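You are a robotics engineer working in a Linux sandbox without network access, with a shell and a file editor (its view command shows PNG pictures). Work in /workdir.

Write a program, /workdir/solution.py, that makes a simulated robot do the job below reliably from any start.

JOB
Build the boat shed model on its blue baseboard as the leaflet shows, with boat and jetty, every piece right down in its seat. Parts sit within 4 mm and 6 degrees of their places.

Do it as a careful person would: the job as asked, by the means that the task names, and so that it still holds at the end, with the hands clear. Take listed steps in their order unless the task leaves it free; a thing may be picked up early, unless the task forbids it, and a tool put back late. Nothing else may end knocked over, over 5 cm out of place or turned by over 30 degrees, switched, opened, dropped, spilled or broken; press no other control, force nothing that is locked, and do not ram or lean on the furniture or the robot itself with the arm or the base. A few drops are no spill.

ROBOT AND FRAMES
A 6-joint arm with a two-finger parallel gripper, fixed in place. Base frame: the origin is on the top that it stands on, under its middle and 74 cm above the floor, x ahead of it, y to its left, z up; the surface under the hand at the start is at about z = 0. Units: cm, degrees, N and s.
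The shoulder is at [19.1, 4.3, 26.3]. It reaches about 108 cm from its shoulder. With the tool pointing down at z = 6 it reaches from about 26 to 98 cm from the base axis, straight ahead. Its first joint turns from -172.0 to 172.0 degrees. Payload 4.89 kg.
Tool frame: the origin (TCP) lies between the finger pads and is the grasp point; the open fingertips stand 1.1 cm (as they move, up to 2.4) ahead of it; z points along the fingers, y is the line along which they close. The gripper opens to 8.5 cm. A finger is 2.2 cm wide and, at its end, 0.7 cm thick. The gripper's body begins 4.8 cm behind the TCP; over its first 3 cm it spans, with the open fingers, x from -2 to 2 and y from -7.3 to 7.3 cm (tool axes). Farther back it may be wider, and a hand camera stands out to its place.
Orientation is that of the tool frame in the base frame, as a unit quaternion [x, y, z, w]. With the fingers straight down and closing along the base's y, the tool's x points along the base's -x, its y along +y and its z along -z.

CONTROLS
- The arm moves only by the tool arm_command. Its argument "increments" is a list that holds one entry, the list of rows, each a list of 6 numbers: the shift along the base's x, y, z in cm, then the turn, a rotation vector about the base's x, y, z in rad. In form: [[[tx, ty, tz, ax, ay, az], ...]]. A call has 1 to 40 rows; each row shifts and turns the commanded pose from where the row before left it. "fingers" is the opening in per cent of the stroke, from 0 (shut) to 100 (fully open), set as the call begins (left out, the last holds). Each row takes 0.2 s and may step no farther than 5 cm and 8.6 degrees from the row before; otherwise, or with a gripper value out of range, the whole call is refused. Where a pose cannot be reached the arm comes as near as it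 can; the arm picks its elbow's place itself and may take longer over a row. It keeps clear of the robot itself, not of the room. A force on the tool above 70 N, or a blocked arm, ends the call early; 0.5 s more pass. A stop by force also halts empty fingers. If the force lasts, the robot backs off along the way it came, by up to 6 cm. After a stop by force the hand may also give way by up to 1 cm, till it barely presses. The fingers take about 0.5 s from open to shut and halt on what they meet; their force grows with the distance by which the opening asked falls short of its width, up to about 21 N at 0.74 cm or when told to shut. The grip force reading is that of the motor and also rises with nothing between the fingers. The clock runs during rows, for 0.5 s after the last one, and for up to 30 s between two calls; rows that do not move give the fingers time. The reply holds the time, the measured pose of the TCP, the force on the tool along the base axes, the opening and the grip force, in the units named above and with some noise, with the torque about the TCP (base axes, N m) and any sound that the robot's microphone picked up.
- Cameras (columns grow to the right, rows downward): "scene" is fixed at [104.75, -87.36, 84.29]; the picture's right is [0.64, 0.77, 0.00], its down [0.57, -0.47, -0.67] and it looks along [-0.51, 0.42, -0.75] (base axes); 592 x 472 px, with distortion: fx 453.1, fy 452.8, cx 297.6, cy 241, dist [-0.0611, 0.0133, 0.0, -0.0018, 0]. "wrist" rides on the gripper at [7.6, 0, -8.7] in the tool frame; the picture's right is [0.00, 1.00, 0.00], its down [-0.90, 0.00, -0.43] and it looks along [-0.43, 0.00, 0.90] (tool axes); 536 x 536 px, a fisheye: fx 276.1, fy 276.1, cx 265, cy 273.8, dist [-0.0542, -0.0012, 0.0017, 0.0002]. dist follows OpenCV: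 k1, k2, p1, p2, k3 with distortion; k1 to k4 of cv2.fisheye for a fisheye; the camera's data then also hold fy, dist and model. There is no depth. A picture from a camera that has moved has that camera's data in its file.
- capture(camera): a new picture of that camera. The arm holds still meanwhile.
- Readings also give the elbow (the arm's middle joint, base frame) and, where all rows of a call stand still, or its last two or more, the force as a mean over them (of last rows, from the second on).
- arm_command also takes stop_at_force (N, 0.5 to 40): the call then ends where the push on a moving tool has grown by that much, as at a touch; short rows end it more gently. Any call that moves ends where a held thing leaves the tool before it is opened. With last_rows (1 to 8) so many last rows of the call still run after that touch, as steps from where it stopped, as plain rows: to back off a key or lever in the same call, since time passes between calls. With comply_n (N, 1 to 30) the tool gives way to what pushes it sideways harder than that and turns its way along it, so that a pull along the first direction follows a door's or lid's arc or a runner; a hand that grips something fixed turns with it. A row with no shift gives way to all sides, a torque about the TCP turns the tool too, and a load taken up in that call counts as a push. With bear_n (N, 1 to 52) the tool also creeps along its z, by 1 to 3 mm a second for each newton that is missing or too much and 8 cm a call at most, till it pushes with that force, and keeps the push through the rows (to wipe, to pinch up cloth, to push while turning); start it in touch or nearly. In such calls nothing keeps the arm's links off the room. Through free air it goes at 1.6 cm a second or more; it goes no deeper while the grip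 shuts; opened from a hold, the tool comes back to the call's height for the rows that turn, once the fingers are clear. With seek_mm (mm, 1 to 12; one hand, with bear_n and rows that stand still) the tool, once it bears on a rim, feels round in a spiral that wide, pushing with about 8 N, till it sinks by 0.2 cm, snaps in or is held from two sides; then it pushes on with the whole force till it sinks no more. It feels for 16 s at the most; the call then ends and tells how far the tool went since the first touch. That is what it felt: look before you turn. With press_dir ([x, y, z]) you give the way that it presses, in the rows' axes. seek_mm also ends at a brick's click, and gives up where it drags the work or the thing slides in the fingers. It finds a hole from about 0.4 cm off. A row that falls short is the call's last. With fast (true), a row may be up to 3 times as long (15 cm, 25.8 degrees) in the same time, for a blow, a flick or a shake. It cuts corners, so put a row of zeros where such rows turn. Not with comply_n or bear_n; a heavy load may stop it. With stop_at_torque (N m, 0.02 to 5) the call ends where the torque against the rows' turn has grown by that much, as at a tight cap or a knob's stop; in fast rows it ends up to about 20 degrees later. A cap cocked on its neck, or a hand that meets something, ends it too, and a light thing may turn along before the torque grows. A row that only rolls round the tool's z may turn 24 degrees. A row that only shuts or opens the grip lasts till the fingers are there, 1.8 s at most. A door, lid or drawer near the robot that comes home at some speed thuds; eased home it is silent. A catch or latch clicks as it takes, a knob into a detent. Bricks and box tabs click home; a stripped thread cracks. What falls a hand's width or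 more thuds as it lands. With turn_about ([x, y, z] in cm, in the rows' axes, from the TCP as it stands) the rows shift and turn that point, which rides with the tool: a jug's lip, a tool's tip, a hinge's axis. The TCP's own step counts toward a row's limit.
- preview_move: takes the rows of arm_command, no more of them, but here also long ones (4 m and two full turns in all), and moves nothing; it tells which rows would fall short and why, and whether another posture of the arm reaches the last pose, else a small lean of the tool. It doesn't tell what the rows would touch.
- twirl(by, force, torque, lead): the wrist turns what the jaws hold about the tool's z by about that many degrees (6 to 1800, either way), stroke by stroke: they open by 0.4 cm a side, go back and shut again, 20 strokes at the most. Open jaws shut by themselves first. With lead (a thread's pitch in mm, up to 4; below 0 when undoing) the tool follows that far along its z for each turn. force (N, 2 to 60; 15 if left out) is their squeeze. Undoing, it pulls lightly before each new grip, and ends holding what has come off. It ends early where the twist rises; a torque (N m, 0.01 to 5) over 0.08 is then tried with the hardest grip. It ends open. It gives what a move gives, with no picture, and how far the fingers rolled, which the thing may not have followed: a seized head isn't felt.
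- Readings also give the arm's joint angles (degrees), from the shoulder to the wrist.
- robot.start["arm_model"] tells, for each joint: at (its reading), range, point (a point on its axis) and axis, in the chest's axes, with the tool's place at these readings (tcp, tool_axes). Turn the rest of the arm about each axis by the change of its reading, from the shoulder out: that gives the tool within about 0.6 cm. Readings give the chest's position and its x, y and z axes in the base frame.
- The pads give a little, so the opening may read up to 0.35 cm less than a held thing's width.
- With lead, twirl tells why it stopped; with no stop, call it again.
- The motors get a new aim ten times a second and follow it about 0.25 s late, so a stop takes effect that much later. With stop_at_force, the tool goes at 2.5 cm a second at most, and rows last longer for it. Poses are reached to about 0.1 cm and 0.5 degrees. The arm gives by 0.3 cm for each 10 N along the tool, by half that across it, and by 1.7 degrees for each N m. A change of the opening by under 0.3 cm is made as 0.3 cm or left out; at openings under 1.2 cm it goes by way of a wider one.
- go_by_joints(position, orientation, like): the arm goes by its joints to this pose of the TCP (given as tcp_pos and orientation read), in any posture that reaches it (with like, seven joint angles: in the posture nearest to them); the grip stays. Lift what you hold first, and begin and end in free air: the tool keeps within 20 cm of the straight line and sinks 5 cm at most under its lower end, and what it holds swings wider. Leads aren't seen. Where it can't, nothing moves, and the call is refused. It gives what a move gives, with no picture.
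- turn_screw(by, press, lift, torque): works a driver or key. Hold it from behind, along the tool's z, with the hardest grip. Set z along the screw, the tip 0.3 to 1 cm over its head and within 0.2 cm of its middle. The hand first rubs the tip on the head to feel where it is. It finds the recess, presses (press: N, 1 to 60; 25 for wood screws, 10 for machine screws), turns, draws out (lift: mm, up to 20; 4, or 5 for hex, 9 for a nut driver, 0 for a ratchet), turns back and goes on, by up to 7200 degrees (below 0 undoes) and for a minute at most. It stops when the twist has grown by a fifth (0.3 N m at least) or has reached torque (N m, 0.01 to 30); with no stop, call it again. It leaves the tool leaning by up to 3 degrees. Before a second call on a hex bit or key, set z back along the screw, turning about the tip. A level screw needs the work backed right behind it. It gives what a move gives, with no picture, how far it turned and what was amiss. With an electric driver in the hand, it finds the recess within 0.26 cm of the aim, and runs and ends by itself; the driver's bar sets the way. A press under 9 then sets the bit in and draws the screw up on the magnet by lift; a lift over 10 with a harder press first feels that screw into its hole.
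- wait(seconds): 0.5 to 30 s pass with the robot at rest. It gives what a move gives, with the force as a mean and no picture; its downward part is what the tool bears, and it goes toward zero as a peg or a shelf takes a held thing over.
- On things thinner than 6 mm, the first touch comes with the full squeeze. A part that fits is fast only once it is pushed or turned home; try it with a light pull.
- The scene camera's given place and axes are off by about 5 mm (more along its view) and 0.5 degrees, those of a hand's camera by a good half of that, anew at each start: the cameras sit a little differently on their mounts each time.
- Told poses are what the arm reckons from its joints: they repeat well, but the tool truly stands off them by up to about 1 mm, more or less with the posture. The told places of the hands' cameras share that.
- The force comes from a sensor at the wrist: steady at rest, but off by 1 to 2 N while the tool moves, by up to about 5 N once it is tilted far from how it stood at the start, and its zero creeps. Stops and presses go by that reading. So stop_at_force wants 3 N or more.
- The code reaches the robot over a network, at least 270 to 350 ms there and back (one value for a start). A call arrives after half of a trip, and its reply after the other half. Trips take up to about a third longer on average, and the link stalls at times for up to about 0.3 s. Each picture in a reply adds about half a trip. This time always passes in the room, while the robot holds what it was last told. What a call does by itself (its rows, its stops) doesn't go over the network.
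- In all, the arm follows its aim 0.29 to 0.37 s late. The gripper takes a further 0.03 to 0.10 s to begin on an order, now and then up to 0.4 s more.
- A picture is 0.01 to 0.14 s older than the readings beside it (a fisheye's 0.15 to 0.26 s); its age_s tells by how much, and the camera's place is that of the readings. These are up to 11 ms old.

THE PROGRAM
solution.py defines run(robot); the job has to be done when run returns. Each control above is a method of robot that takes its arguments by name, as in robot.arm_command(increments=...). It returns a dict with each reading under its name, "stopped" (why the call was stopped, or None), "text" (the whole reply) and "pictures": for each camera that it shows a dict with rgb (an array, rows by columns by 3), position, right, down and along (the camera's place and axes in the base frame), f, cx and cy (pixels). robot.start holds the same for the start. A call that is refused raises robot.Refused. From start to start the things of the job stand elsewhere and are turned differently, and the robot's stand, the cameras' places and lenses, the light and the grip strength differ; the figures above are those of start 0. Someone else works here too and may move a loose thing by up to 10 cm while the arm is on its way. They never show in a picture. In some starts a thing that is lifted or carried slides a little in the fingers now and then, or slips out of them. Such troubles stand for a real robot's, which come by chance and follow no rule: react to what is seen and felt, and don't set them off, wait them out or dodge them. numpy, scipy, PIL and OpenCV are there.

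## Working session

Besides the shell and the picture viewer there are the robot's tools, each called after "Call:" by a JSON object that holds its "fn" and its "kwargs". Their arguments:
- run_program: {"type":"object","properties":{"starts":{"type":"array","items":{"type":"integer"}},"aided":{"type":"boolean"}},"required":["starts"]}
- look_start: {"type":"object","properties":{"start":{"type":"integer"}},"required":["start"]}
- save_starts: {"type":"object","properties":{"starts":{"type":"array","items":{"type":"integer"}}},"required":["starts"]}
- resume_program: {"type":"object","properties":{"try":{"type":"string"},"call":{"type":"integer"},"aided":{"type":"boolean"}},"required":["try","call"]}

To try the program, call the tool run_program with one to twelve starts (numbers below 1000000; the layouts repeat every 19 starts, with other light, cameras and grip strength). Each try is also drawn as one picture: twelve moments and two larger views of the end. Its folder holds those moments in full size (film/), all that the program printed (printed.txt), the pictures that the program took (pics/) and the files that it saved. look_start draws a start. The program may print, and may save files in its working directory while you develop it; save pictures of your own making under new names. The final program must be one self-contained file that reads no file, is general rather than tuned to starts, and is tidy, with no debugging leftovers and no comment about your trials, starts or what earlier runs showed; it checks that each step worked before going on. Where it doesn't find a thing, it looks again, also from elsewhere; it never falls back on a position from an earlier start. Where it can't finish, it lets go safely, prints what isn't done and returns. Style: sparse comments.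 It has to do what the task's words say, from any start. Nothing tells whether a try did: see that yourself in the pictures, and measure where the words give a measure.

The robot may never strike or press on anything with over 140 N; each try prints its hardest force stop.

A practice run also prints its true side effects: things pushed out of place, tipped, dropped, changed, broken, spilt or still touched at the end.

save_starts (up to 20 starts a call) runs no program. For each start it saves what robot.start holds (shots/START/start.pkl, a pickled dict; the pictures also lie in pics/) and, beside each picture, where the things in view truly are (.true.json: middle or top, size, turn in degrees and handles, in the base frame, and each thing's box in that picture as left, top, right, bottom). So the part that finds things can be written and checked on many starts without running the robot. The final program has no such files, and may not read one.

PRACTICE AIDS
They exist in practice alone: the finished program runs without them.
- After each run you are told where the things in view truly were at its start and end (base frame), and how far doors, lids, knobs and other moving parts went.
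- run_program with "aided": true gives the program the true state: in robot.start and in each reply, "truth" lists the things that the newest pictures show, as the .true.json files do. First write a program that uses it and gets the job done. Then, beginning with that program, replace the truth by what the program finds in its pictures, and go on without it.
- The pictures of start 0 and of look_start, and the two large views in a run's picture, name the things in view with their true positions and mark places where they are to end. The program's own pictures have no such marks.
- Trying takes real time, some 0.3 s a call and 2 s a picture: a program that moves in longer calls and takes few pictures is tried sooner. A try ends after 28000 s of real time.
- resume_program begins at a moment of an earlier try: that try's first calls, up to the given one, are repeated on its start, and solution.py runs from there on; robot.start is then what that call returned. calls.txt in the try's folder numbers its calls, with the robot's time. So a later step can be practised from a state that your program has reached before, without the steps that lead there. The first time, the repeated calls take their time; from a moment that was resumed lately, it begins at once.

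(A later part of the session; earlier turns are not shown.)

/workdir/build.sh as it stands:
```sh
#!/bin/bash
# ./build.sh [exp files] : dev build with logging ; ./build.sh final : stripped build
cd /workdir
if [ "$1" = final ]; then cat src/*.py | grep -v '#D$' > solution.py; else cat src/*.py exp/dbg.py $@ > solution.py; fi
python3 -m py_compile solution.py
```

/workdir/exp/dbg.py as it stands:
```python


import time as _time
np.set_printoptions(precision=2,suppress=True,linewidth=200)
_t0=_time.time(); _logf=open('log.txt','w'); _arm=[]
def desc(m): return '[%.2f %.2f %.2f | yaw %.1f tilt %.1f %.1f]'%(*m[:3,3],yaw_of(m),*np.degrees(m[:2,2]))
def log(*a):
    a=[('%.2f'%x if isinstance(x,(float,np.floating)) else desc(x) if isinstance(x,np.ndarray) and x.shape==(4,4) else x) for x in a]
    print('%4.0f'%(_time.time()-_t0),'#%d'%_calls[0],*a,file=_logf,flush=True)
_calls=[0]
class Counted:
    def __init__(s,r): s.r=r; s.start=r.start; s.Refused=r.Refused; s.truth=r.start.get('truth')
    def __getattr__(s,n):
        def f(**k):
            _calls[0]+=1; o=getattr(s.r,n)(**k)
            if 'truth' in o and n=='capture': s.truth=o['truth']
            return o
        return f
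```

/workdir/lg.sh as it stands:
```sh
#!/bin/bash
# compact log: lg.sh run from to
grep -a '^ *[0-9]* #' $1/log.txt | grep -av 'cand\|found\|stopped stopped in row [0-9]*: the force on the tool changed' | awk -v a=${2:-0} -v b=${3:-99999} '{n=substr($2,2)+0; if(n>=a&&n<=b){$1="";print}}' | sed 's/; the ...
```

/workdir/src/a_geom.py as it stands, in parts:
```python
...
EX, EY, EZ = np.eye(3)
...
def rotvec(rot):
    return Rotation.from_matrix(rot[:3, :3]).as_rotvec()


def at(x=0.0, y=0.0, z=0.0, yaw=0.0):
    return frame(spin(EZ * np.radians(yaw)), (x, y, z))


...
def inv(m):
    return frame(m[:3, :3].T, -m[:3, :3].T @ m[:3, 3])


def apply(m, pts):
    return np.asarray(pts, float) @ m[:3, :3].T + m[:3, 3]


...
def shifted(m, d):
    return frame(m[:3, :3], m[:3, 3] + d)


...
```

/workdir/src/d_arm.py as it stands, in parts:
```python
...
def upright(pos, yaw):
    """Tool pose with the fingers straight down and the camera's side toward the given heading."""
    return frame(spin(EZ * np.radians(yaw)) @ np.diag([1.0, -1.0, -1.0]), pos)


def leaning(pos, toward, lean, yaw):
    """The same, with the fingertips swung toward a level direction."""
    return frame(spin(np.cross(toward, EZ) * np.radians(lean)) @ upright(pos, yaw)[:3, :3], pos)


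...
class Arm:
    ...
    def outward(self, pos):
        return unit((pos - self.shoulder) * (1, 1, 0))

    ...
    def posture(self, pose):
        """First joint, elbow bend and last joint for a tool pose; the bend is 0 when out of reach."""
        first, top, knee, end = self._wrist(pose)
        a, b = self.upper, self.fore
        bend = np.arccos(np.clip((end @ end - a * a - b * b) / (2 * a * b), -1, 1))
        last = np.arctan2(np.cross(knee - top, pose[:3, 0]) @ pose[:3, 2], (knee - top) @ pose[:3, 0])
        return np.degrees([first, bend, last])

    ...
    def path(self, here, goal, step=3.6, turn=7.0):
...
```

```bash
cd /workdir; ./lg.sh runs/017_start46 486 497 150; grep -a "found purlin" runs/017_start46/log.txt | head -5 | cut -c1-90; echo; ./lg.sh runs/017_start50 450 484 170 | grep -av " board \| hold \|truth"; grep -a "found truss" runs/017_start50/log.txt | tail -1
```

```text
 #488 board [0.00 0.01 -0.01 | yaw -0.0 tilt 0.0 -0.0] 1.00 83 [1. 1. 1.]
 #488 sits purlin [0.04 -0.04 -0.10 | yaw -0.2 tilt -0.3 -0.0] 0.96 185 0.16
 #489 preview would fall short: row 34 (row 34: joint 6 at its end (1 is at the shoulder); short by 0.5 cm and 3.0 degrees; another posture of the arm
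 #490 preview would fall short: row 36 (row 36: joint 6 at its end (1 is at the shoulder); short by 0.6 cm and 3.0 degrees; another posture of the arm
 #491 preview would fall short: row 29 (row 29: joint 6 at its end (1 is at the shoulder); short by 0.1 cm and 3.0 degrees; another posture of the arm
 #492 preview would fall short: row 36 (row 36: joint 6 at its end (1 is at the shoulder); short by 0.6 cm and 3.0 degrees; another posture of the arm
 #493 preview would fall short: row 29 (row 29: joint 6 at its end (1 is at the shoulder); short by 0.1 cm and 3.0 degrees; another posture of the arm
 #496 refit purlin [-0.06 -0.09 0.00 | yaw 0.1 tilt -0.0 0.0] 0.83 331 [0.95 0.8 0.97 0.81 0.98 0.74]
 #496 TROUBLE the purlin lies where the hand cannot take it
  92 #38 found purlin [28.08 -13.43 0.07 | yaw 134.0 tilt 0.0 0.0] 0.89
  92 #38 found purlin [26.53 -16.05 0.11 | yaw 135.1 tilt 0.0 0.0] 0.81
  92 #38 found purlin [22.41 -20.17 0.07 | yaw 132.0 tilt -0.1 0.0] 0.88
1137 #508 found purlin [26.52 -16.03 0.10 | yaw 135.0 tilt 0.2 0.3] 0.95
1186 #529 found purlin [26.54 -16.03 0.12 | yaw 135.0 tilt 0.1 0.2] 0.94

 #451 gripped 1.40 [-0.1 0.9 4.4] [-0.01 -0.07 0.03 | yaw -0.0 tilt -0.0 0.2]
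 #452 insert 15 0.00
 #454 aim reset 8.86 11.23
 #454 stopped stopped in row 5: the held thing left the tool
 #454 TROUBLE the truss slipped out of the fingers
 #456 preview would fall short: row 22, 23, 24, 25, 26, 27, 28, 29, 30 (row 22: the arm would meet the robot's body; short by 0.2 cm and 6.0 degrees; no clear posture rea
 #457 preview would fall short: row 25, 26, 27, 28, 29, 30, 31, 32 (row 25: the arm would meet the robot's body; short by 0.2 cm and 6.0 degrees; no clear posture reaches
 #458 preview would fall short: row 22, 23, 24, 25, 26, 27, 28, 29, 30, 32, 33 (row 22: the arm would meet the robot's body; short by 0.3 cm and 5.0 degrees; no clear pos
 #459 preview would fall short: row 28, 29, 30, 31, 32 (row 28: the arm would meet the robot's body; short by 0.2 cm and 4.0 degrees; no clear posture reaches the last po
 #460 preview would fall short: row 32, 33 (row 32: the arm would meet the robot's body; short by 0.5 cm and 0.0 degrees; no clear posture reaches the last pose from here
 #461 preview would fall short: row 24, 25, 26, 27, 28, 29, 30, 31 (row 24: the arm would meet the robot's body; short by 0.4 cm and 6.0 degrees; no clear posture reaches
 #462 preview would fall short: row 27, 28, 29, 30, 31, 32, 33 (row 27: the arm would meet the robot's body; short by 0.2 cm and 4.0 degrees; no clear posture reaches the
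 #463 preview would fall short: row 34 (row 34: the arm would meet the robot's body; short by 1.4 cm and 0.0 degrees; no clear posture reaches the last pose from here; it
 #464 preview would fall short: row 29, 30, 31, 32, 33 (row 29: the arm would meet the robot's body; short by 0.2 cm and 3.0 degrees; no clear posture reaches the last po
 #465 preview would fall short: row 34 (row 34: the arm would meet the robot's body; short by 0.9 cm and 0.0 degrees; no clear posture reaches the last pose from here; it
 #469 preview would fall short: row 5, 6, 7, 8, 9, 10, 11, 12, 13, 14, 15, 16 (row 5: the arm would meet the robot's body; short by 1.5 cm and 6.0 degrees; another postur
 #470 preview would fall short: row 9, 10, 11, 12, 13, 14, 15, 16, 17, 18 (row 9: the arm would meet the robot's body; short by 1.2 cm and 4.0 degrees; another posture of
 #471 preview would fall short: row 6, 7, 8, 9, 10, 11, 12, 13, 14, 15, 16, 20, 21 (row 6: the arm would meet the robot's body; short by 1.1 cm and 6.0 degrees; another p
 #472 preview would fall short: row 10, 11, 12, 13, 14, 15, 16, 17, 18 (row 10: the arm would meet the robot's body; short by 0.7 cm and 2.0 degrees; another posture of t
 #473 preview would fall short: row 7, 8, 9, 10, 11, 12, 13, 14, 15, 16, 20, 21 (row 7: the arm would meet the robot's body; short by 1.1 cm and 6.0 degrees; another post
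 #474 preview would fall short: row 6, 7, 8, 9, 10, 11, 12, 13, 14, 15, 16 (row 6: the arm would meet the robot's body; short by 1.1 cm and 6.0 degrees; no clear posture 
 #475 preview would fall short: row 10, 11, 12, 13, 14, 15, 16, 17, 18 (row 10: the arm would meet the robot's body; short by 0.5 cm and 2.0 degrees; no clear posture rea
 #476 preview would fall short: row 8, 9, 10, 11, 12, 13, 14, 15, 16, 19, 20 (row 8: the arm would meet the robot's body; short by 0.7 cm and 6.0 degrees; no clear postur
 #477 preview would fall short: row 11, 12, 13, 14, 15, 16, 17, 18 (row 11: the arm would meet the robot's body; short by 0.4 cm and 2.0 degrees; no clear posture reaches
 #478 preview would fall short: row 10, 11, 12, 13, 14, 15, 16, 19, 20 (row 10: the arm would meet the robot's body; short by 0.7 cm and 6.0 degrees; no clear posture rea
 #479 preview would fall short: row 8, 9, 10, 11, 12, 13, 14, 15, 16 (row 8: the arm would meet the robot's body; short by 0.7 cm and 6.0 degrees; no clear posture reache
 #480 preview would fall short: row 13, 14, 15, 16, 17, 18 (row 13: the arm would meet the robot's body; short by 1.1 cm and 6.0 degrees; no clear posture reaches the las
 #481 preview would fall short: row 13, 14, 15, 16, 18, 19 (row 13: the arm would meet the robot's body; short by 0.3 cm and 6.0 degrees; no clear posture reaches the las
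 #482 preview would fall short: row 13, 14, 15, 16, 17, 18 (row 13: the arm would meet the robot's body; short by 0.5 cm and 3.0 degrees; no clear posture reaches the las
 #483 preview would fall short: row 18, 19 (row 18: the arm would meet the robot's body; short by 3.5 cm and 0.0 degrees; no clear posture reaches the last pose from here
 #483 TROUBLE there is no clear way for the hand
 #484 preview would fall short: row 3, 4, 5 (row 3: the arm would meet the robot's body; short by 1.4 cm and 0.0 degrees; no clear posture reaches the last pose from here
  92 #38 found truss [11.65 -27.22 0.45 | yaw 45.0 tilt -0.0 -0.0] 0.76
```

```bash
cd /workdir; cat > exp/e11.py <<'E'


import pickle,re
def run(robot):
    a=Arm(robot); print(robot.start['arm_model']['range'],a.shoulder,a.sideways,a.wrist,a.length); D=[]; rng=np.random.default_rng(1)
    for k in range(330):
        bearing=rng.uniform(-110,-5); r=rng.uniform(16,40); z=rng.choice([rng.uniform(1,12),rng.uniform(1,36)]); lean=rng.choice([0,0,12,25]); tw=rng.uniform(0,360)
        pos=a.shoulder*(1,1,0)+apply(at(yaw=bearing),(r,0,z)); to=apply(at(yaw=tw),EX)
        first=a.posture(upright(pos,0))[0]
        P=[leaning(pos,to,lean,first+180+t) for t in np.linspace(-165,165,31)]
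        far=shifted(P[0],a.outward(pos)*20)
        lead=a.path(a.pose,far,30,45)+[shifted(P[0],a.outward(pos)*8)]
        poses=[a.pose]+lead+P
        rows=[np.r_[q[:3,3]-p[:3,3],rotvec(q@inv(p))].tolist() for p,q in zip(poses,poses[1:])]
        try: t=robot.preview_move(increments=[rows[:40]])['text']
        except robot.Refused as e: print(e); continue
        D.append((poses[1:41],len(lead),t))
    for d in D[:4]: print(d[2][:400])
    pickle.dump(D,open('prev.pkl','wb'))
E
./build.sh exp/e11.py
```

```text
(no output)
```

Call:
{"fn": "run_program", "kwargs": {"starts": [46], "aided": true}}

```text
start 46: the program ran to its end; ended at 100 s after 330 calls; force stops 0; side effects: none; picture: runs/020_start46/film.png
truly, at the start (base frame, cm): boat shed baseboard middle [34.6, -49.6, 1.9], turned 130.0 degrees; model post middle [52.6, -75.0, 6.2], turned 135.0 degrees; model post middle [49.2, -71.7, 6.2], turned 135.0 degrees; model post middle [45.9, -68.4, 6.2], turned 135.0 degrees; model post middle [56.0, -71.6, 6.2], turned 135.0 degrees; model post middle [52.6, -68.3, 6.2], turned 135.0 degrees; model post middle [49.3, -65.0, 6.2], turned 135.0 degrees; model window wall middle [65.8, -55.1, 4.7], turned 135.0 degrees; model window wall middle [62.2, -58.7, 4.7], turned 135.0 degrees; model door wall middle [58.7, -62.2, 4.7], turned 135.0 degrees; model rowing boat middle [35.1, -83.6, 1.2], turned -113.0 degrees; model jetty middle [72.6, -67.7, 1.9], turned -180.0 degrees; model wall beam middle [49.0, -30.1, 0.6], turned 133.0 degrees; model wall beam middle [46.0, -36.9, 0.6], turned 140.0 degrees; model roof truss middle [19.5, -35.0, 3.8], turned 135.0 degrees; model roof truss middle [15.6, -31.1, 3.8], turned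 135.0 degrees
truly, at the end (base frame, cm): boat shed baseboard middle [34.6, -49.6, 1.9], turned 130.0 degrees; model post middle [52.6, -75.0, 6.2], turned 135.0 degrees; model post middle [49.2, -71.7, 6.2], turned 135.0 degrees; model post middle [45.9, -68.4, 6.2], turned 135.0 degrees; model post middle [56.0, -71.6, 6.2], turned 135.0 degrees; model post middle [52.6, -68.3, 6.2], turned 135.0 degrees; model post middle [49.3, -65.0, 6.2], turned 135.0 degrees; model window wall middle [65.8, -55.1, 4.7], turned 135.0 degrees; model window wall middle [62.2, -58.7, 4.7], turned 135.0 degrees; model door wall middle [58.7, -62.2, 4.7], turned 135.0 degrees; model rowing boat middle [35.1, -83.6, 1.2], turned -113.0 degrees; model jetty middle [72.6, -67.7, 1.9], turned -180.0 degrees; model wall beam middle [49.0, -30.1, 0.6], turned 133.0 degrees; model wall beam middle [46.0, -36.9, 0.6], turned 140.0 degrees; model roof truss middle [19.5, -35.0, 3.8], turned 135.0 degrees; model roof truss middle [15.6, -31.1, 3.8], turned 135.0 degrees
[[-170.0, 170.0], [-95.0, 112.0], [0.0, 0.0], [2.0, 164.0], [-66.0, 273.0], [-170.0, 170.0], [-175.0, 175.0]] [ 6.02  0.   26.3 ] 13.400139 10.003725000000005 24.203643
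every row is in reach
would fall short: row 7, 8, 9, 10, 11, 12, 13, 14, 15, 16, 17, 18, 19, 20, 21, 22, 23 (row 7: joint 6 at its end (1 is at the shoulder); short by 0.2 cm and 9.0 degrees; another posture of the arm reaches the last pose)
every row is in reach
would fall short: row 3, 4, 5, 6, 7, 8, 9, 10, 11, 12, 13, 14, 15, 16, 17, 18, 19, 20, 21, 22, 23, 24, 25, 26, 27, 28, 29, 30, 31, 32, 33, 34 (row 3: joint 6 at its end (1 is at the shoulder); short by 12.1 cm and 1.0 degrees; no clear posture reaches the last pose from here; it does with the tool turned by [23.0, 19.0, 0.0] degrees about the base axes)
```

```bash
cd /workdir && ls && wc -l src/*.py && cat build.sh && cat src/a_geom.py src/b_parts.py
```

```text
__pycache__
build.sh
cam.py
crop.py
dev.py
exp
grid.py
hv.py
kin.py
lg.sh
lib0.py
mkres.py
mont.py
pics
pl.py
runs
shots
solution.py
src
src_bak1
src_bak2
src_bak3
st.py
start0
t1.py
t10.py
t11.py
t12.py
t13.py
t14.py
t15.py
t16.py
t17.py
t18.py
t19.py
t2.py
t20.py
t21.py
t22.py
t23.py
t24.py
t25.py
t26.py
t27.py
t28.py
t29.py
t3.py
t30.py
t31.py
t32.py
t33.py
t34.py
t35.py
t36.py
t37.py
t38.py
t4.py
t5.py
t6.py
t7.py
t8.py
t9.py
tmp
  201 src/a_geom.py
   84 src/b_parts.py
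  370 src/c_view.py
  247 src/d_arm.py
  180 src/e_kit.py
  691 src/f_job.py
 1773 total
#!/bin/bash
# ./build.sh [exp files] : dev build with logging ; ./build.sh final : stripped build
cd /workdir
if [ "$1" = final ]; then cat src/*.py | grep -v '#D$' > solution.py; else cat src/*.py exp/dbg.py $@ > solution.py; fi
python3 -m py_compile solution.py
import collections
import contextlib
import copy
import functools
import itertools

import cv2
import numpy as np
from scipy import ndimage
from scipy.spatial import ConvexHull
from scipy.spatial.distance import cdist
from scipy.spatial.transform import Rotation

EX, EY, EZ = np.eye(3)


# ---------------------------------------------------------------- frames

def frame(rot=None, pos=(0, 0, 0)):
    m = np.eye(4)
    if rot is not None:
        m[:3, :3] = rot
    m[:3, 3] = pos
    return m


def spin(vec):
    return Rotation.from_rotvec(vec).as_matrix()


def rotvec(rot):
    return Rotation.from_matrix(rot[:3, :3]).as_rotvec()


def at(x=0.0, y=0.0, z=0.0, yaw=0.0):
    return frame(spin(EZ * np.radians(yaw)), (x, y, z))


def turned(axis, deg):
    return frame(spin(axis * np.radians(deg)))


def swing(a, b):
    """The shortest turn from one direction to another."""
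    axis = np.cross(a, b)
    return frame(spin(unit(axis + 1e-9 * EX) * np.arctan2(np.linalg.norm(axis), a @ b)))


def about(point, turn):
    return at(*point) @ turn @ inv(at(*point))


def inv(m):
    return frame(m[:3, :3].T, -m[:3, :3].T @ m[:3, 3])


def apply(m, pts):
    return np.asarray(pts, float) @ m[:3, :3].T + m[:3, 3]


def unit(v):
    return v / (np.linalg.norm(v, axis=-1, keepdims=True) + 1e-12)


def wrap(deg, period=360.0):
    return (deg + period / 2) % period - period / 2


def heading(v):
    return np.degrees(np.arctan2(v[1], v[0]))


def yaw_of(m):
    return heading(m[:3, 0])


def tilt_of(m):
    return np.degrees(np.arccos(np.clip(m[2, 2], -1, 1)))


def shifted(m, d):
    return frame(m[:3, :3], m[:3, 3] + d)


def raised(m, z):
    return shifted(m, EZ * (z - m[2, 3]))


def apart(a, b):
    return np.linalg.norm(a[:3, 3] - b[:3, 3]), np.degrees(np.linalg.norm(rotvec(inv(a) @ b)))


# ---------------------------------------------------------------- shapes

def box(x0, x1, y0, y1, z0, z1):
    return np.array(list(itertools.product((x0, x1), (y0, y1), (z0, z1))), float)


def slab(outline, axis, lo, hi):
    return np.array([np.insert(np.array(p, float), axis, h) for p in outline for h in (lo, hi)])


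def rect(x, y, dx, dy, z):
    return [(x + a * dx / 2, y + b * dy / 2, z) for a, b in ((-1, -1), (1, -1), (1, 1), (-1, 1))]


def ring(x, y, r, z, n=12):
    r = r / np.cos(np.pi / n)
    return [(x + r * np.cos(a), y + r * np.sin(a), z) for a in np.arange(n) * 2 * np.pi / n]


def along(a, b, step):
    a, b = np.array(a, float), np.array(b, float)
    length = np.linalg.norm(b - a)
    n = max(1, int(round(length / step)))
    s = 0.5 + (np.arange(n) + 0.5 - n / 2) / n * max(0.0, 1 - 0.1 / length)
    return a + s[:, None] * (b - a), np.tile(unit(b - a), (n, 1))


def skin(solids, step=0.6):
    """Points spread over the faces of convex solids."""
    pts = []
    for solid in solids:
        for tri in solid[ConvexHull(solid).simplices]:
            n = int(np.linalg.norm(tri - tri[[1, 2, 0]], axis=1).max() / step) + 1
            mix = [(i, j, n - i - j) for i in range(n + 1) for j in range(n + 1 - i)]
            pts.append(np.array(mix) @ tri / n)
    pts = np.vstack(pts)
    thinned = pts[np.unique(np.rint(pts / (step * 0.8)), axis=0, return_index=True)[1]]
    return np.vstack([thinned, *solids])


class Shape:
    """Convex solids, upright rods and outlines drawn on faces, with points along their edges."""
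    colour = None

    def __init__(self, solids, rods=(), loops=(), step=0.3, creases=True):
        rod_solids = [np.array(ring(x, y, r * 0.9, z0, 8) + ring(x, y, r * 0.9, z1, 8))
                      for x, y, r, z0, z1 in rods]
        hulls = [ConvexHull(s) for s in list(solids) + rod_solids]
        planes = [np.unique(h.equations.round(6) + 0.0, axis=0) for h in hulls]
        most = max(map(len, planes))
        self.planes = np.array([p[np.arange(most) % len(p)] for p in planes])
        self.solids = [h.points for h in hulls]
        self.corners = np.vstack(self.solids)
        self.lo, self.hi = self.corners.min(0), self.corners.max(0)
        self.middle, self.size = (self.lo + self.hi) / 2, self.hi - self.lo
        rows = [np.zeros((0, 10))]
        for hull in hulls[:len(solids) if creases else 0]:
            for pts, tan in self._edges(hull, step):
                rows.append(np.c_[pts, tan, np.zeros((len(pts), 4))][self._is_crease(pts, tan[0])])
        for loop in loops:
            face = unit(np.cross(np.subtract(loop[1], loop[0]), np.subtract(loop[2], loop[0])))
            for a, b in zip(loop, loop[1:] + loop[:1]):
                pts, tan = along(a, b, step)
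                rows.append(np.c_[pts, tan, np.tile(np.r_[face, 0], (len(pts), 1))])
        for x, y, r, z0, z1 in rods:
            pts, tan = along((x, y, z0), (x, y, z1), step / 2)
            rows += [np.c_[pts, tan, np.tile((0, 0, 0, side), (len(pts), 1))] for side in (r, -r)]
        self.edge = np.repeat(np.arange(len(rows)), [len(r) for r in rows])
        rows = np.vstack(rows)
        self.pts, self.tan, self.face, self.radius = rows[:, :3], rows[:, 3:6], rows[:, 6:9], rows[:, 9]

    @staticmethod
    def _edges(hull, step):
        for i, (face, others) in enumerate(zip(hull.simplices, hull.neighbors)):
            for k, j in enumerate(others):
                if j > i and hull.equations[i, :3] @ hull.equations[j, :3] < 0.94:
                    yield along(*hull.points[np.delete(face, k)], step)

    def _is_crease(self, pts, tan):
        a = unit(np.cross(tan, EX if abs(tan[0]) < 0.7 else EY))
        ang = (np.arange(36) + 0.5) * np.pi / 18
        around = 0.02 * (np.cos(ang)[:, None] * a + np.sin(ang)[:, None] * np.cross(tan, a))
        inside = self.depth((pts[:, None] + around).reshape(-1, 3)) > -1e-4
        return inside.reshape(len(pts), -1).mean(1) < 0.45

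    def skin(self):
        return skin(self.solids)

    def moved(self, m):
        other = copy.copy(self)
        normals = self.planes[..., :3] @ m[:3, :3].T
        other.planes = np.dstack([normals, self.planes[..., 3] - normals @ m[:3, 3]])
        other.pts, other.tan, other.face = apply(m, self.pts), self.tan @ m[:3, :3].T, self.face @ m[:3, :3].T
        return other

    def depth(self, pts):
        return -(pts @ self.planes[..., :3].transpose(0, 2, 1) + self.planes[:, None, :, 3]).max(2).min(0)

    def hides(self, pts, eye, grow):
        """Which of the points lie behind this shape, grown by a margin, as seen from the eye."""
        normals, offsets = self.planes[..., :3], self.planes[..., 3] - grow
        start = (normals @ eye + offsets)[:, None]
        slope = (pts - eye) @ normals.transpose(0, 2, 1)
        slope[np.abs(slope) < 1e-9] = 1e-9
        t = -start / slope
        enter = np.where(slope < 0, t, 0).max(2)
        leave = np.where(slope > 0, t, 1).min(2)
        return (np.maximum(enter, 0) < np.minimum(leave, 1)).any(0)


# ---------------------------------------------------------------- the kit
# Each part's origin is under its middle, x along its length. The baseboard's is on its top face.

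SOCKETS = [(x, y) for y in (8.5, -3.5) for x in (-10, 0, 10)]
BOARD = Shape([box(-14.5, 14.5, -10, 10, -3, 0)], creases=False, loops=(
    [rect(0, 0, 29, 20, 0)]
    + [rect(x, y, 1.48, 1.48, 0) for x, y in SOCKETS]
    + [rect(-5, 8.5, 6.08, 0.68, 0), rect(5, 8.5, 6.08, 0.68, 0), rect(-10, 2.5, 0.68, 6.08, 0)]
    + [ring(x, y, 0.35, 0, 8) for x in (1.2, 11.2) for y in (-6.5, -8.3)]))
POST = Shape([box(-0.7, 0.7, -0.7, 0.7, 0, 9.5)], rods=[(0, 0, 0.34, 9.5, 11.35)], step=0.15)
BEAM = Shape([box(-11.8, 11.8, -0.9, 0.9, 0, 1.2)], loops=[ring(x, 0, 0.38, 1.2) for x in (-10, 0, 10)], step=0.25)


def wall(half, trim):
    x, z0, z1 = trim
    return Shape([box(-half, half, -0.3, 0.3, 1.2, 8.4), box(-3, 3, -0.3, 0.3, 0, 1.3)],
                 loops=[[(-x, y, z0), (x, y, z0), (x, y, z1), (-x, y, z1)] for y in (-0.33, 0.33)], step=0.15)


def truss():
    def roof(x):
        return 1.2 + 0.7 * (8.5 - x)
    half = [[(8.5, 1.2), (5.25, roof(5.25)), (5.25, 1.37), (5.5, 1.2)],
            [(5.5, 1.2), (5.5, 3.0), (3.95, 3.0), (3.95, 2.28)],
            [(3.95, 2.28), (3.95, roof(3.95)), (0.65, roof(0.65)), (0.65, 4.6)]]
    solids = [box(-8.5, 8.5, -0.7, 0.7, 0, 1.2), box(-0.65, 0.65, -0.7, 0.7, 1.2, 5.8)]
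    solids += [slab([(s * x, z) for x, z in part], 1, -0.7, 0.7) for part in half for s in (-1, 1)]
    return Shape(solids, step=0.25)


def purlin():
    feet = [(-12.5, -10.75), (-9.25, -0.75), (0.75, 9.25), (10.75, 12.5)]
    return Shape([box(-12.5, 12.5, -0.6, 0.6, 0.4, 1.9)] + [box(a, b, -0.6, 0.6, 0, 0.5) for a, b in feet], step=0.25)


def boat():
    def around(side, z):
        return [(x, y, z) for x, y in side] + [(x, -y, z) for x, y in side[-2::-1]]
    rim = around([(-5.95, 1.4), (-2.95, 1.9), (0.65, 1.9), (3.55, 1.15), (5.95, 0)], 2.3)
    well = around([(-5.65, 1.15), (-2.93, 1.6), (0.61, 1.6), (3.45, 0.87), (5.25, 0)], 2.3)
    band = around([(-5.95, 1.34), (-2.95, 1.82), (0.65, 1.82), (3.32, 1.1), (5.53, 0)], 0.8)
    keel = around([(-5.95, 1.31), (-2.95, 1.78), (0.65, 1.78), (3.19, 1.08), (5.3, 0)], 0)
    return Shape([np.array(rim + keel)], loops=[rim, well, band, keel], creases=False, step=0.2)


WINDOW_WALL, DOOR_WALL = wall(4.1, (1.95, 4.1, 6.85)), wall(5.1, (1.85, 1.25, 7.2))
TRUSS, PURLIN, BOAT = truss(), purlin(), boat()
JETTY = Shape([box(-6.45, 6.45, -1.6, 1.6, 3.0, 3.8)],
              rods=[(x, y, 0.3, 0.1, 3.0) for x in (-5, 5) for y in (-0.9, 0.9)], step=0.2)


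# ---------------------------------------------------------------- the robot's stand and hand

STAND = Shape([box(-15.5, 15.3, -22, 22, 7, 10)], creases=False)


def tip_ahead(gap):
    return np.sqrt(5.7 ** 2 - (gap / 2 - 0.6) ** 2) - 3.3


def hand_solids(gap):
    g, tip = gap / 2, tip_ahead(gap)
    solids = [box(-1.6, 1.6, -4.2, 4.2, -9, -5.3), box(-3.75, 3.75, -4.2, 4.2, -14, -8)]
    for s in (-1, 1):
        outer = [(g + 0.15, tip - 4.0), (g + 2.9, tip - 4.0), (max(g + 3.2, 5.9), tip - 7.2), (4, -9), (g + 0.15, -6)]
        inner = [(g + 0.1, tip - 5.3), (g + 1.4, tip - 4.9), (2, -9), (0.6, -9), (0.6, -6.5)]
        solids += [box(-1.1, 1.1, s * (g + 0.02), s * (g + 0.7), tip - 4.0, tip),
                   box(-0.8, 0.8, s * (g + 0.7), s * (g + 1.45), tip - 4.0, tip - 0.65),
                   slab([(s * y, z) for y, z in outer], 0, -1.4, 1.4),
                   slab([(s * y, z) for y, z in inner], 0, -1.95, 1.95)]
    return solids


@functools.lru_cache(maxsize=None)
def hand_shape(gap):
    return Shape(hand_solids(gap), creases=False)


@functools.lru_cache(maxsize=None)
def hand_skin(gap):
    fittings = [box(3.5, 9.8, -1.6, 1.6, -12, -8.1), box(-7.2, -3.5, -2, 2, -13.5, -8.3)]
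    return skin(hand_solids(gap) + fittings)
```

```bash
cd /workdir && cat src/c_view.py
```

```text
# ---------------------------------------------------------------- cameras and edge fitting

def match(tint, colour):
    lo, hi = np.float32(colour).T
    beyond = np.maximum(np.maximum(lo - tint, tint - hi), 0) / np.float32([0.03, 0.03, 0.12])
    return np.exp(-0.5 * (beyond ** 2).sum(-1))


class View:
    def __init__(self, pic, mount=None, blockers=()):
        u, _, vt = np.linalg.svd(np.array([pic["right"], pic["down"], pic["along"]], float).T)
        self.told = frame(u @ vt, pic["position"])
        self.mount = np.eye(4) if mount is None else mount
        self.focal = np.array([pic["f"], pic.get("fy", pic["f"])])
        self.centre = np.array([pic["cx"], pic["cy"]])
        self.dist = np.array(pic.get("dist", np.zeros(5)), float)
        self.fisheye = pic.get("model") == "fisheye"
        self.img = np.asarray(pic["rgb"], np.float32)
        self.size = np.array(self.img.shape[1::-1])
        self.blockers = list(blockers)

    @property
    def pose(self):
        return self.told @ self.mount

    def project(self, pts):
        q = apply(inv(self.pose), pts)
        k = self.dist
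        if self.fisheye:
            r = np.hypot(q[..., 0], q[..., 1]) + 1e-9
            t = np.minimum(np.arctan2(r, q[..., 2]), 1.5)
            t2 = t * t
            xy = q[..., :2] * (t * (1 + t2 * (k[0] + t2 * (k[1] + t2 * (k[2] + t2 * k[3])))) / r)[..., None]
        else:
            a, b = (np.clip(q[..., i] / np.maximum(q[..., 2], 1e-3), -1.2, 1.2) for i in (0, 1))
            r2 = a * a + b * b
            g = 1 + r2 * (k[0] + r2 * (k[1] + r2 * k[4]))
            xy = np.stack([a * g + 2 * k[2] * a * b + k[3] * (r2 + 2 * a * a),
                           b * g + k[2] * (r2 + 2 * b * b) + 2 * k[3] * a * b], -1)
        return xy * self.focal + self.centre

    def shows(self, uv, margin=6):
        ok = ((uv > margin) & (uv < self.size - 1 - margin)).all(-1)
        if self.fisheye:
            ok &= np.linalg.norm(uv - self.centre, axis=-1) < self.size[0] / 2 - 8 - margin
        return ok

    @staticmethod
    def sample(uv, img):
        uv = uv.astype(np.float32)
        return cv2.remap(img, uv[..., 0], uv[..., 1], cv2.INTER_LINEAR, borderMode=cv2.BORDER_REPLICATE)

    def light(self):
        """The picture in linear light, where blur leaves an edge in its place."""
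        return (self.img / 255) ** 2.2

    def tint(self):
        """Log red/green, log blue/green and log brightness, each relative to the green table top."""
        log = np.log(cv2.GaussianBlur(self.img, (0, 0), 0.6) + 4)
        tint = np.dstack([log[..., 0] - log[..., 1], log[..., 2] - log[..., 1], log[..., 1]])
        green = (tint[..., 0] + tint[..., 1] < -0.22) & (tint[..., 0] < 0) & (tint[..., 1] < -0.04) & (tint[..., 2] > 3.7)
        return tint - (np.median(tint[green], 0) if green.sum() > 500 else np.float32([-0.12, -0.19, 4.7]))

    def clear(self):
        """1 where the picture shows the room, 0 on the hand and outside the lens."""
        uv = np.stack(np.meshgrid(*map(np.arange, self.size)), -1)
        clear = self.shows(uv, 1).astype(np.uint8)
        for shape, pose in self.blockers:
            for solid in shape.solids:
                rim = np.vstack([np.linspace(a, b, 5) for a, b in itertools.combinations(solid, 2)])
                cv2.fillConvexPoly(clear, cv2.convexHull(self.project(apply(pose, rim)).astype(np.int32)), 0)
        return cv2.erode(clear, np.ones((7, 7), np.uint8)).astype(np.float32)

    def share(self, colour, pts, others):
        """How many of the points are in sight, and how many of these show the colour."""
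        uv = self.project(pts)[None]
        seen = (self.shows(uv) & (self.sample(uv, self.clear) > 0.9))[0] & ~self.hidden(pts, others, 0.05)
        return seen.sum(), match(self.sample(uv, self.tint)[0], colour)[seen].sum()

    def hidden(self, pts, bodies, grow):
        eye, out = self.pose[:3, 3], np.zeros(len(pts), bool)
        rays = unit(pts - eye)
        for shape, pose in bodies:
            middle = apply(pose, shape.middle) - eye
            near = middle @ middle - (rays @ middle) ** 2 < (np.linalg.norm(shape.size) / 2 + 0.3) ** 2
            if near.any():
                back = inv(pose)
                out[near] |= shape.hides(apply(back, pts[near]), apply(back, eye), grow)
        return out

    def without(self, bodies):
        """The same view with these bodies blanked out."""
        other = copy.copy(self)
        other.blockers = self.blockers + bodies
        other.__dict__.pop("clear", None)
        return other


class Edges:
    """The visible edge points of a shape in one view, each with the picture's contrast across it."""
    STEP = 0.5

    def __init__(self, view, shape, pose, others=(), reach=4.0):
        self.view = view
        eye = apply(inv(pose), view.pose[:3, 3])
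        side = unit(np.cross(shape.tan, shape.pts - eye))
        local = shape.pts + side * shape.radius[:, None]
        keep = view.shows(view.project(apply(pose, local)))
        ray = unit(local - eye)
        keep &= np.abs((ray * shape.tan).sum(1)) < 0.985
        keep &= np.abs((ray * shape.face).sum(1)) >= 0.12 * np.linalg.norm(shape.face, axis=1)
        keep[keep] = ~shape.hides(local[keep], eye, -0.004)
        keep[keep] = ~view.hidden(apply(pose, local[keep]), view.blockers, 0.12)
        keep[keep] = ~view.hidden(apply(pose, local[keep]), others, -0.01)
        self.local, edge = local[keep], shape.edge[keep]
        self.count = len(self.local)
        if not self.count:
            return
        pts = apply(pose, self.local)
        # The points of one edge share their error, far ones blur together and low ones merge with their shadow.
        self.vote = np.where(pts[:, 2] < 0.5, 0.15, 1) / (1 + np.bincount(edge)[edge] / 5)
        self.vote /= 1 + (np.linalg.norm(self.local - eye, axis=1) / 42) ** 6
        self.uv = view.project(pts)
        tan = unit(view.project(pts + 0.01 * shape.tan[keep] @ pose[:3, :3].T) - self.uv)
        self.normal = tan[:, ::-1] * (1, -1)
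        self.half = int(reach / self.STEP) + 6
        across = np.arange(-self.half, self.half + 1)[None, :, None] * self.STEP * self.normal[:, None]
        strip = sum(view.sample((self.uv + s * tan)[:, None] + across, view.light) for s in (-1.2, 0, 1.2)) / 3
        slope = ndimage.gaussian_filter1d(strip, 1.3, axis=1, order=1) / self.STEP
        grey = slope.mean(2, keepdims=True)
        self.contrast = np.sqrt(grey[..., 0] ** 2 + 1.5 * ((slope - grey) ** 2).sum(2))
        light = ndimage.gaussian_filter1d(strip.mean(2), 3, axis=1) + 0.004
        self.merit = self.contrast * 116 / light ** 0.545
        if shape.colour is not None:
            own = match(view.sample(self.uv[:, None] + across, view.tint), shape.colour)
            self.merit *= 0.3 + 0.7 * ndimage.gaussian_filter1d(ndimage.maximum_filter1d(own, 11, axis=1), 1, axis=1)
        self.strength = np.tanh(self.merit / (255 * (light ** 0.455).mean(1, keepdims=True) + 30) * 22)

    def rows(self, pose):
        """Points in the base frame, their shift across the edge in pixels, and its gradient."""
        pts = apply(pose, self.local)
        uv = self.view.project(pts)
        grad = np.stack([((self.view.project(pts + 0.01 * e) - uv) * self.normal).sum(1) for e in np.eye(3)], 1)
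        return pts, ((uv - self.uv) * self.normal).sum(1), grad * 100

    def peaks(self, shift, window):
        """The strongest edge near each predicted place: its shift and a weight."""
        c = self.contrast
        offsets = np.arange(-self.half, self.half + 1) * self.STEP
        is_peak = np.zeros(c.shape, bool)
        is_peak[:, 1:-1] = (c[:, 1:-1] > c[:, :-2]) & (c[:, 1:-1] >= c[:, 2:])
        off = (offsets - shift[:, None]) / window
        merit = np.where(is_peak & (np.abs(off) < 1), self.merit * (1 - 0.7 * off ** 2), 0)
        k = np.clip(merit.argmax(1), 1, c.shape[1] - 2)
        i = np.arange(len(k))
        a, b, d = c[i, k - 1], c[i, k], c[i, k + 1]
        fine = np.clip(0.5 * (a - d) / np.minimum(a - 2 * b + d, -1e-6), -0.5, 0.5)
        weight = np.where(merit[i, k] > 0, np.clip(self.strength[i, k] * 1.5 - 0.3, 0, 1), 0)
        return offsets[k] + fine * self.STEP, weight


def twist_rows(pts, grad, pose):
    return np.c_[grad @ pose[:3, :3], np.cross(pts - pose[:3, 3], grad) @ pose[:3, :3]]


def nudged(pose, step):
    return pose @ frame(spin(step[3:]), step[:3])


def offset(base, pose):
    d = inv(base) @ pose
    return np.r_[d[:3, 3], rotvec(d)]


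def spreads(sigma):
    return np.maximum(np.r_[sigma[:3], np.radians(sigma[3:])], 1e-5)


def robust(err, scale):
    return np.clip(1 - (err / scale) ** 2, 0, 1) ** 2


def search(views, shape, pose, span, others=()):
    """Best match of the edges among poses within the span (cm and degrees, in the shape's axes)."""
    span = spreads(span)
    arm = np.linalg.norm(shape.pts, axis=1).max()
    near = min(np.linalg.norm(v.pose[:3, 3] - pose[:3, 3]) / v.focal[0] for v in views)
    reach = min(45.0, (np.linalg.norm(span[:3]) + arm * np.linalg.norm(span[3:])) / near + 2)
    sets = [e for e in (Edges(v, shape, pose, others, reach) for v in views) if e.count]
    if not sets:
        return pose
    jac = np.vstack([twist_rows(*e.rows(pose)[::2], pose) for e in sets]) / Edges.STEP
    strength = np.vstack([e.strength for e in sets])
    votes = np.cumsum(np.concatenate([e.vote for e in sets]))
    pick = np.searchsorted(votes, np.linspace(0, votes[-1], min(2 * len(jac), 400)))
    jac, strength, half = jac[pick], strength[pick], sets[0].half
    strength = strength - 0.5 * ndimage.uniform_filter1d(strength, 17, axis=1)
    rng = np.random.default_rng(0)
    steps = np.vstack([np.zeros(6), rng.uniform(-1, 1, (3000, 6)) * span])
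    for blur in (2.5, 1.5, 0.8, 0.5):
        smooth = ndimage.gaussian_filter1d(strength, blur, axis=1)
        k = np.clip(np.rint(steps @ jac.T).astype(int) + half, 0, 2 * half)
        merit = smooth[np.arange(len(jac)), k].mean(1) - 0.004 * ((steps / span) ** 2).sum(1)
        best = steps[np.argsort(-merit)[:30]]
        jitter = np.minimum(span / 3, blur / np.sqrt((jac ** 2).mean(0) + 1e-9))
        steps = np.vstack([best, np.repeat(best, 30, 0) + rng.normal(size=(900, 6)) * jitter])
    return nudged(pose, best[0])


class Fit:
    """A shape's pose fitted to the edges in some views, held to a prior by sigma (cm and degrees)."""

    def __init__(self, views, shape, pose, sigma, others=(), span=None, pivot=None):
        local = np.eye(4) if pivot is None else inv(pivot) @ pose
        shape, pose = shape.moved(local), pose @ inv(local)
        prior, stiff = pose, 1 / spreads(sigma) ** 2
        if span is not None:
            pose = search(views, shape, pose, span, others)
        self.count, self.score, self.evidence, self.support = 0, 0.0, 0.0, np.zeros(6)
        for windows in ((2.5, 2.0, 1.5), (1.5, 1.2, 1.2)):
            sets = [e for e in (Edges(v, shape, pose, others) for v in views) if e.count]
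            for window in windows if sets else ():
                jac, err, weight = [], [], []
                for e in sets:
                    pts, shift, grad = e.rows(pose)
                    found, w = e.peaks(shift, window)
                    jac.append(twist_rows(pts, grad, pose))
                    err.append(found - shift)
                    weight.append(w)
                jac, err, weight = np.vstack(jac), np.concatenate(err), np.concatenate(weight)
                vote, step = np.concatenate([e.vote for e in sets]), np.zeros(6)
                for _ in range(3):
                    w = vote * weight * robust(err - jac @ step, window) / 0.4 ** 2
                    info = jac.T @ (jac * w[:, None]) + np.diag(stiff)
                    step = np.linalg.solve(info, jac.T @ (w * err) - stiff * offset(prior, pose))
                pose = nudged(pose, step)
                agree = np.minimum(2 * weight, 1) * (np.abs(err - jac @ step) < 0.8)
                self.count, self.score, self.evidence = len(err), agree @ vote / vote.sum(), (agree - 0.55) @ vote
                self.support = (agree * vote) @ jac ** 2 / (vote @ jac ** 2 + 1e-9)
        self.pose = pose @ local


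def calibrate(views, shape, pose, mount):
    """Fits the hand camera's mount and a level shape's pose together. The mount is changed in place."""
    stiff = 1 / np.r_[spreads((9, 9, 0.3, 0.1, 0.1, 9)), spreads((0.5, 0.5, 0.8, 0.7, 0.7, 0.7))] ** 2
    first = pose
    for turn in range(4):
        sets = []
        for v in views:
            own = pose if turn else Fit([v], shape, pose, (1, 1, 0.5, 0.6, 0.6, 2), span=(0.8, 0.8, 0.5, 0, 0, 1.5)).pose
            e = Edges(v, shape, own)
            if e.count:
                sets.append((e, *e.peaks(np.zeros(e.count), 1.5)))
        for k in range(4):
            jac, err, weight = [], [], []
            for e, found, w in sets:
                pts, shift, grad = e.rows(pose)
                jac.append(np.c_[twist_rows(pts, grad, pose), -twist_rows(pts, grad, e.view.pose)])
                err.append(found - shift)
                weight.append(w)
            jac, err, weight = np.vstack(jac), np.concatenate(err), np.concatenate(weight)
            w = weight * (robust(err, 1.5) if turn or k > 1 else 1) / 0.6 ** 2
            pull = np.r_[offset(first, pose), offset(np.eye(4), mount)]
            step = np.linalg.solve(jac.T @ (jac * w[:, None]) + np.diag(stiff), jac.T @ (w * err) - stiff * pull)
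            pose = nudged(pose, step[:6])
            mount[:] = nudged(mount, step[6:])
    return pose, float(np.sqrt((w * err ** 2).sum() / w.sum()))


def around(pos, radius):
    return pos[:2] - radius, pos[:2] + radius


def grid_over(area, step):
    return np.stack(np.meshgrid(*(np.arange(lo, hi, step) for lo, hi in zip(*area))), -1)


def colour_maps(views, colour, grid, levels):
    """For each height and each place of the grid: how well the views agree that the colour is there."""
    layers = [np.dstack([match(v.tint, colour) * v.clear, v.clear]) for v in views]
    maps = []
    for z in levels:
        pts = np.dstack([grid, np.full(grid.shape[:2], z)])
        total = 0
        for view, layer in zip(views, layers):
            uv = view.project(pts)
            weight = view.shows(uv, 1) * (30 / np.linalg.norm(pts - view.pose[:3, 3], axis=2)) ** 2
            total = total + view.sample(uv, layer) * weight[..., None]
        maps.append(((total[..., 0] + 0.002) / (total[..., 1] + 0.008)) ** 2)
    return np.float32(maps)


def spot(views, marks, area, count, period=180, step=0.25, spacing=2.0):
    """Places (merit, x, y, yaw) in the area where each set of marks (colour, points) falls on its colour."""
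    grid = grid_over(area, step)
    radius = max(np.linalg.norm(pts[:, :2], axis=1).max() for _, pts in marks)
    pad, sets = int(radius / step) + 2, []
    for colour, pts in marks:
        levels, level_of = np.unique(pts[:, 2].round(1), return_inverse=True)
        maps = np.pad(colour_maps(views, colour, grid, levels), ((0, 0), (pad, pad), (pad, pad)))
        sets.append((pts, level_of, maps))
    own, level_of, maps = sets[0]
    near = ndimage.maximum_filter(maps[level_of[0]], int(2 * np.linalg.norm(own[0, :2]) / step) + 7)
    rows, cols = np.nonzero(near[pad:-pad, pad:-pad] > 0.15)
    if not len(rows):
        return []
    flat = (rows + pad) * maps.shape[2] + cols + pad
    best, best_yaw = np.zeros(len(flat)), np.zeros(len(flat))
    for yaw in np.arange(0, period, np.degrees(1.5 * step / radius) if radius > 1 else period):
        merit = 1
        for pts, level_of, maps in sets:
            cells = np.rint(apply(at(yaw=yaw), pts)[:, :2] / step).astype(int)
            hops = (level_of * maps.shape[1] + cells[:, 1]) * maps.shape[2] + cells[:, 0]
            merit = merit * sum(maps.ravel()[flat + hop] for hop in hops) / len(hops)
        best_yaw[merit > best] = yaw
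        best = np.maximum(best, merit)
    xy, found = grid[rows, cols], []
    while len(found) < count and best.max() > 0.15:
        top = best.max()
        tied = np.flatnonzero((best > top - 0.02) & (np.linalg.norm(xy - xy[best.argmax()], axis=1) < spacing))
        k = tied[np.linalg.norm(xy[tied] - xy[tied].mean(0), axis=1).argmin()]
        found.append((float(top), *xy[k], best_yaw[k]))
        local = apply(inv(at(*xy[k], 0, best_yaw[k])), np.c_[xy, np.zeros(len(xy))])
        best[(np.abs(local[:, :2]) < np.abs(own[:, :2]).max(0) + spacing / 2).all(1)] = 0
        best[tied] = 0
    return found


def tumble(views, colour, pts, stances, area, top, step):
    """Poses at any slant that put the points into a patch of the colour. Half the search starts from the stances."""
    grid = grid_over(area, step)
    volume = np.pad(colour_maps(views, colour, grid, np.arange(0, top, step)).T, 1)
    origin, rng = np.r_[area[0], 0] - step, np.random.default_rng(0)
    seeds = np.argwhere(volume > 0.35) * step + origin
    if not len(seeds):
        return
    middle, n = pts.mean(0), 20000
    pts = pts - middle
    rots = np.vstack([Rotation.random(n, rng).as_matrix(),
                      spin(np.outer(rng.uniform(0, 2 * np.pi, n), EZ)) @ rng.choice(stances, n)])
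    places = rng.choice(seeds, 2 * n) - np.einsum("nij,nj->ni", rots, rng.choice(pts, 2 * n))

    def merit(rots, places, blur):
        cells = np.rint((pts @ rots.swapaxes(-1, -2) + places[..., None, :] - origin) / step).astype(int)
        flat = np.ravel_multi_index(tuple(np.moveaxis(cells, -1, 0)), volume.shape, "clip")
        return blurred[blur].ravel()[flat].mean(-1)

    blurred = {blur: ndimage.gaussian_filter(volume, blur / step) for blur in (0.6, 0.3, 0.15)}
    best = np.argsort(-merit(rots, places, 0.6))[:200]
    rots, places, each = rots[best], places[best], np.arange(200)
    levers = np.linalg.norm(np.cross(pts[:, None], np.eye(3)), axis=2).max(0)
    for blur in np.repeat(list(blurred), 6):
        steps = rng.normal(size=(200, 40, 6)) * blur * rng.uniform(0, 2, (200, 40, 6)) ** 2
        steps[:, 0] = 0
        new_rots = rots[:, None] @ spin((steps[..., 3:] / levers).reshape(-1, 3)).reshape(200, 40, 3, 3)
        new_places = places[:, None] + steps[..., :3] @ rots.swapaxes(1, 2)
        merits = merit(new_rots, new_places, blur)
        best = merits.argmax(1)
        rots, places, merits = new_rots[each, best], new_places[each, best], merits[each, best]
    clouds = []
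    for k in np.argsort(-merits):
        cloud = pts @ rots[k].T + places[k]
        if merits[k] > 0.15 and all(cdist(cloud, other).min(1).max() > 1.6 for other in clouds):
            clouds.append(cloud)
            yield frame(rots[k], places[k] - rots[k] @ middle)
```

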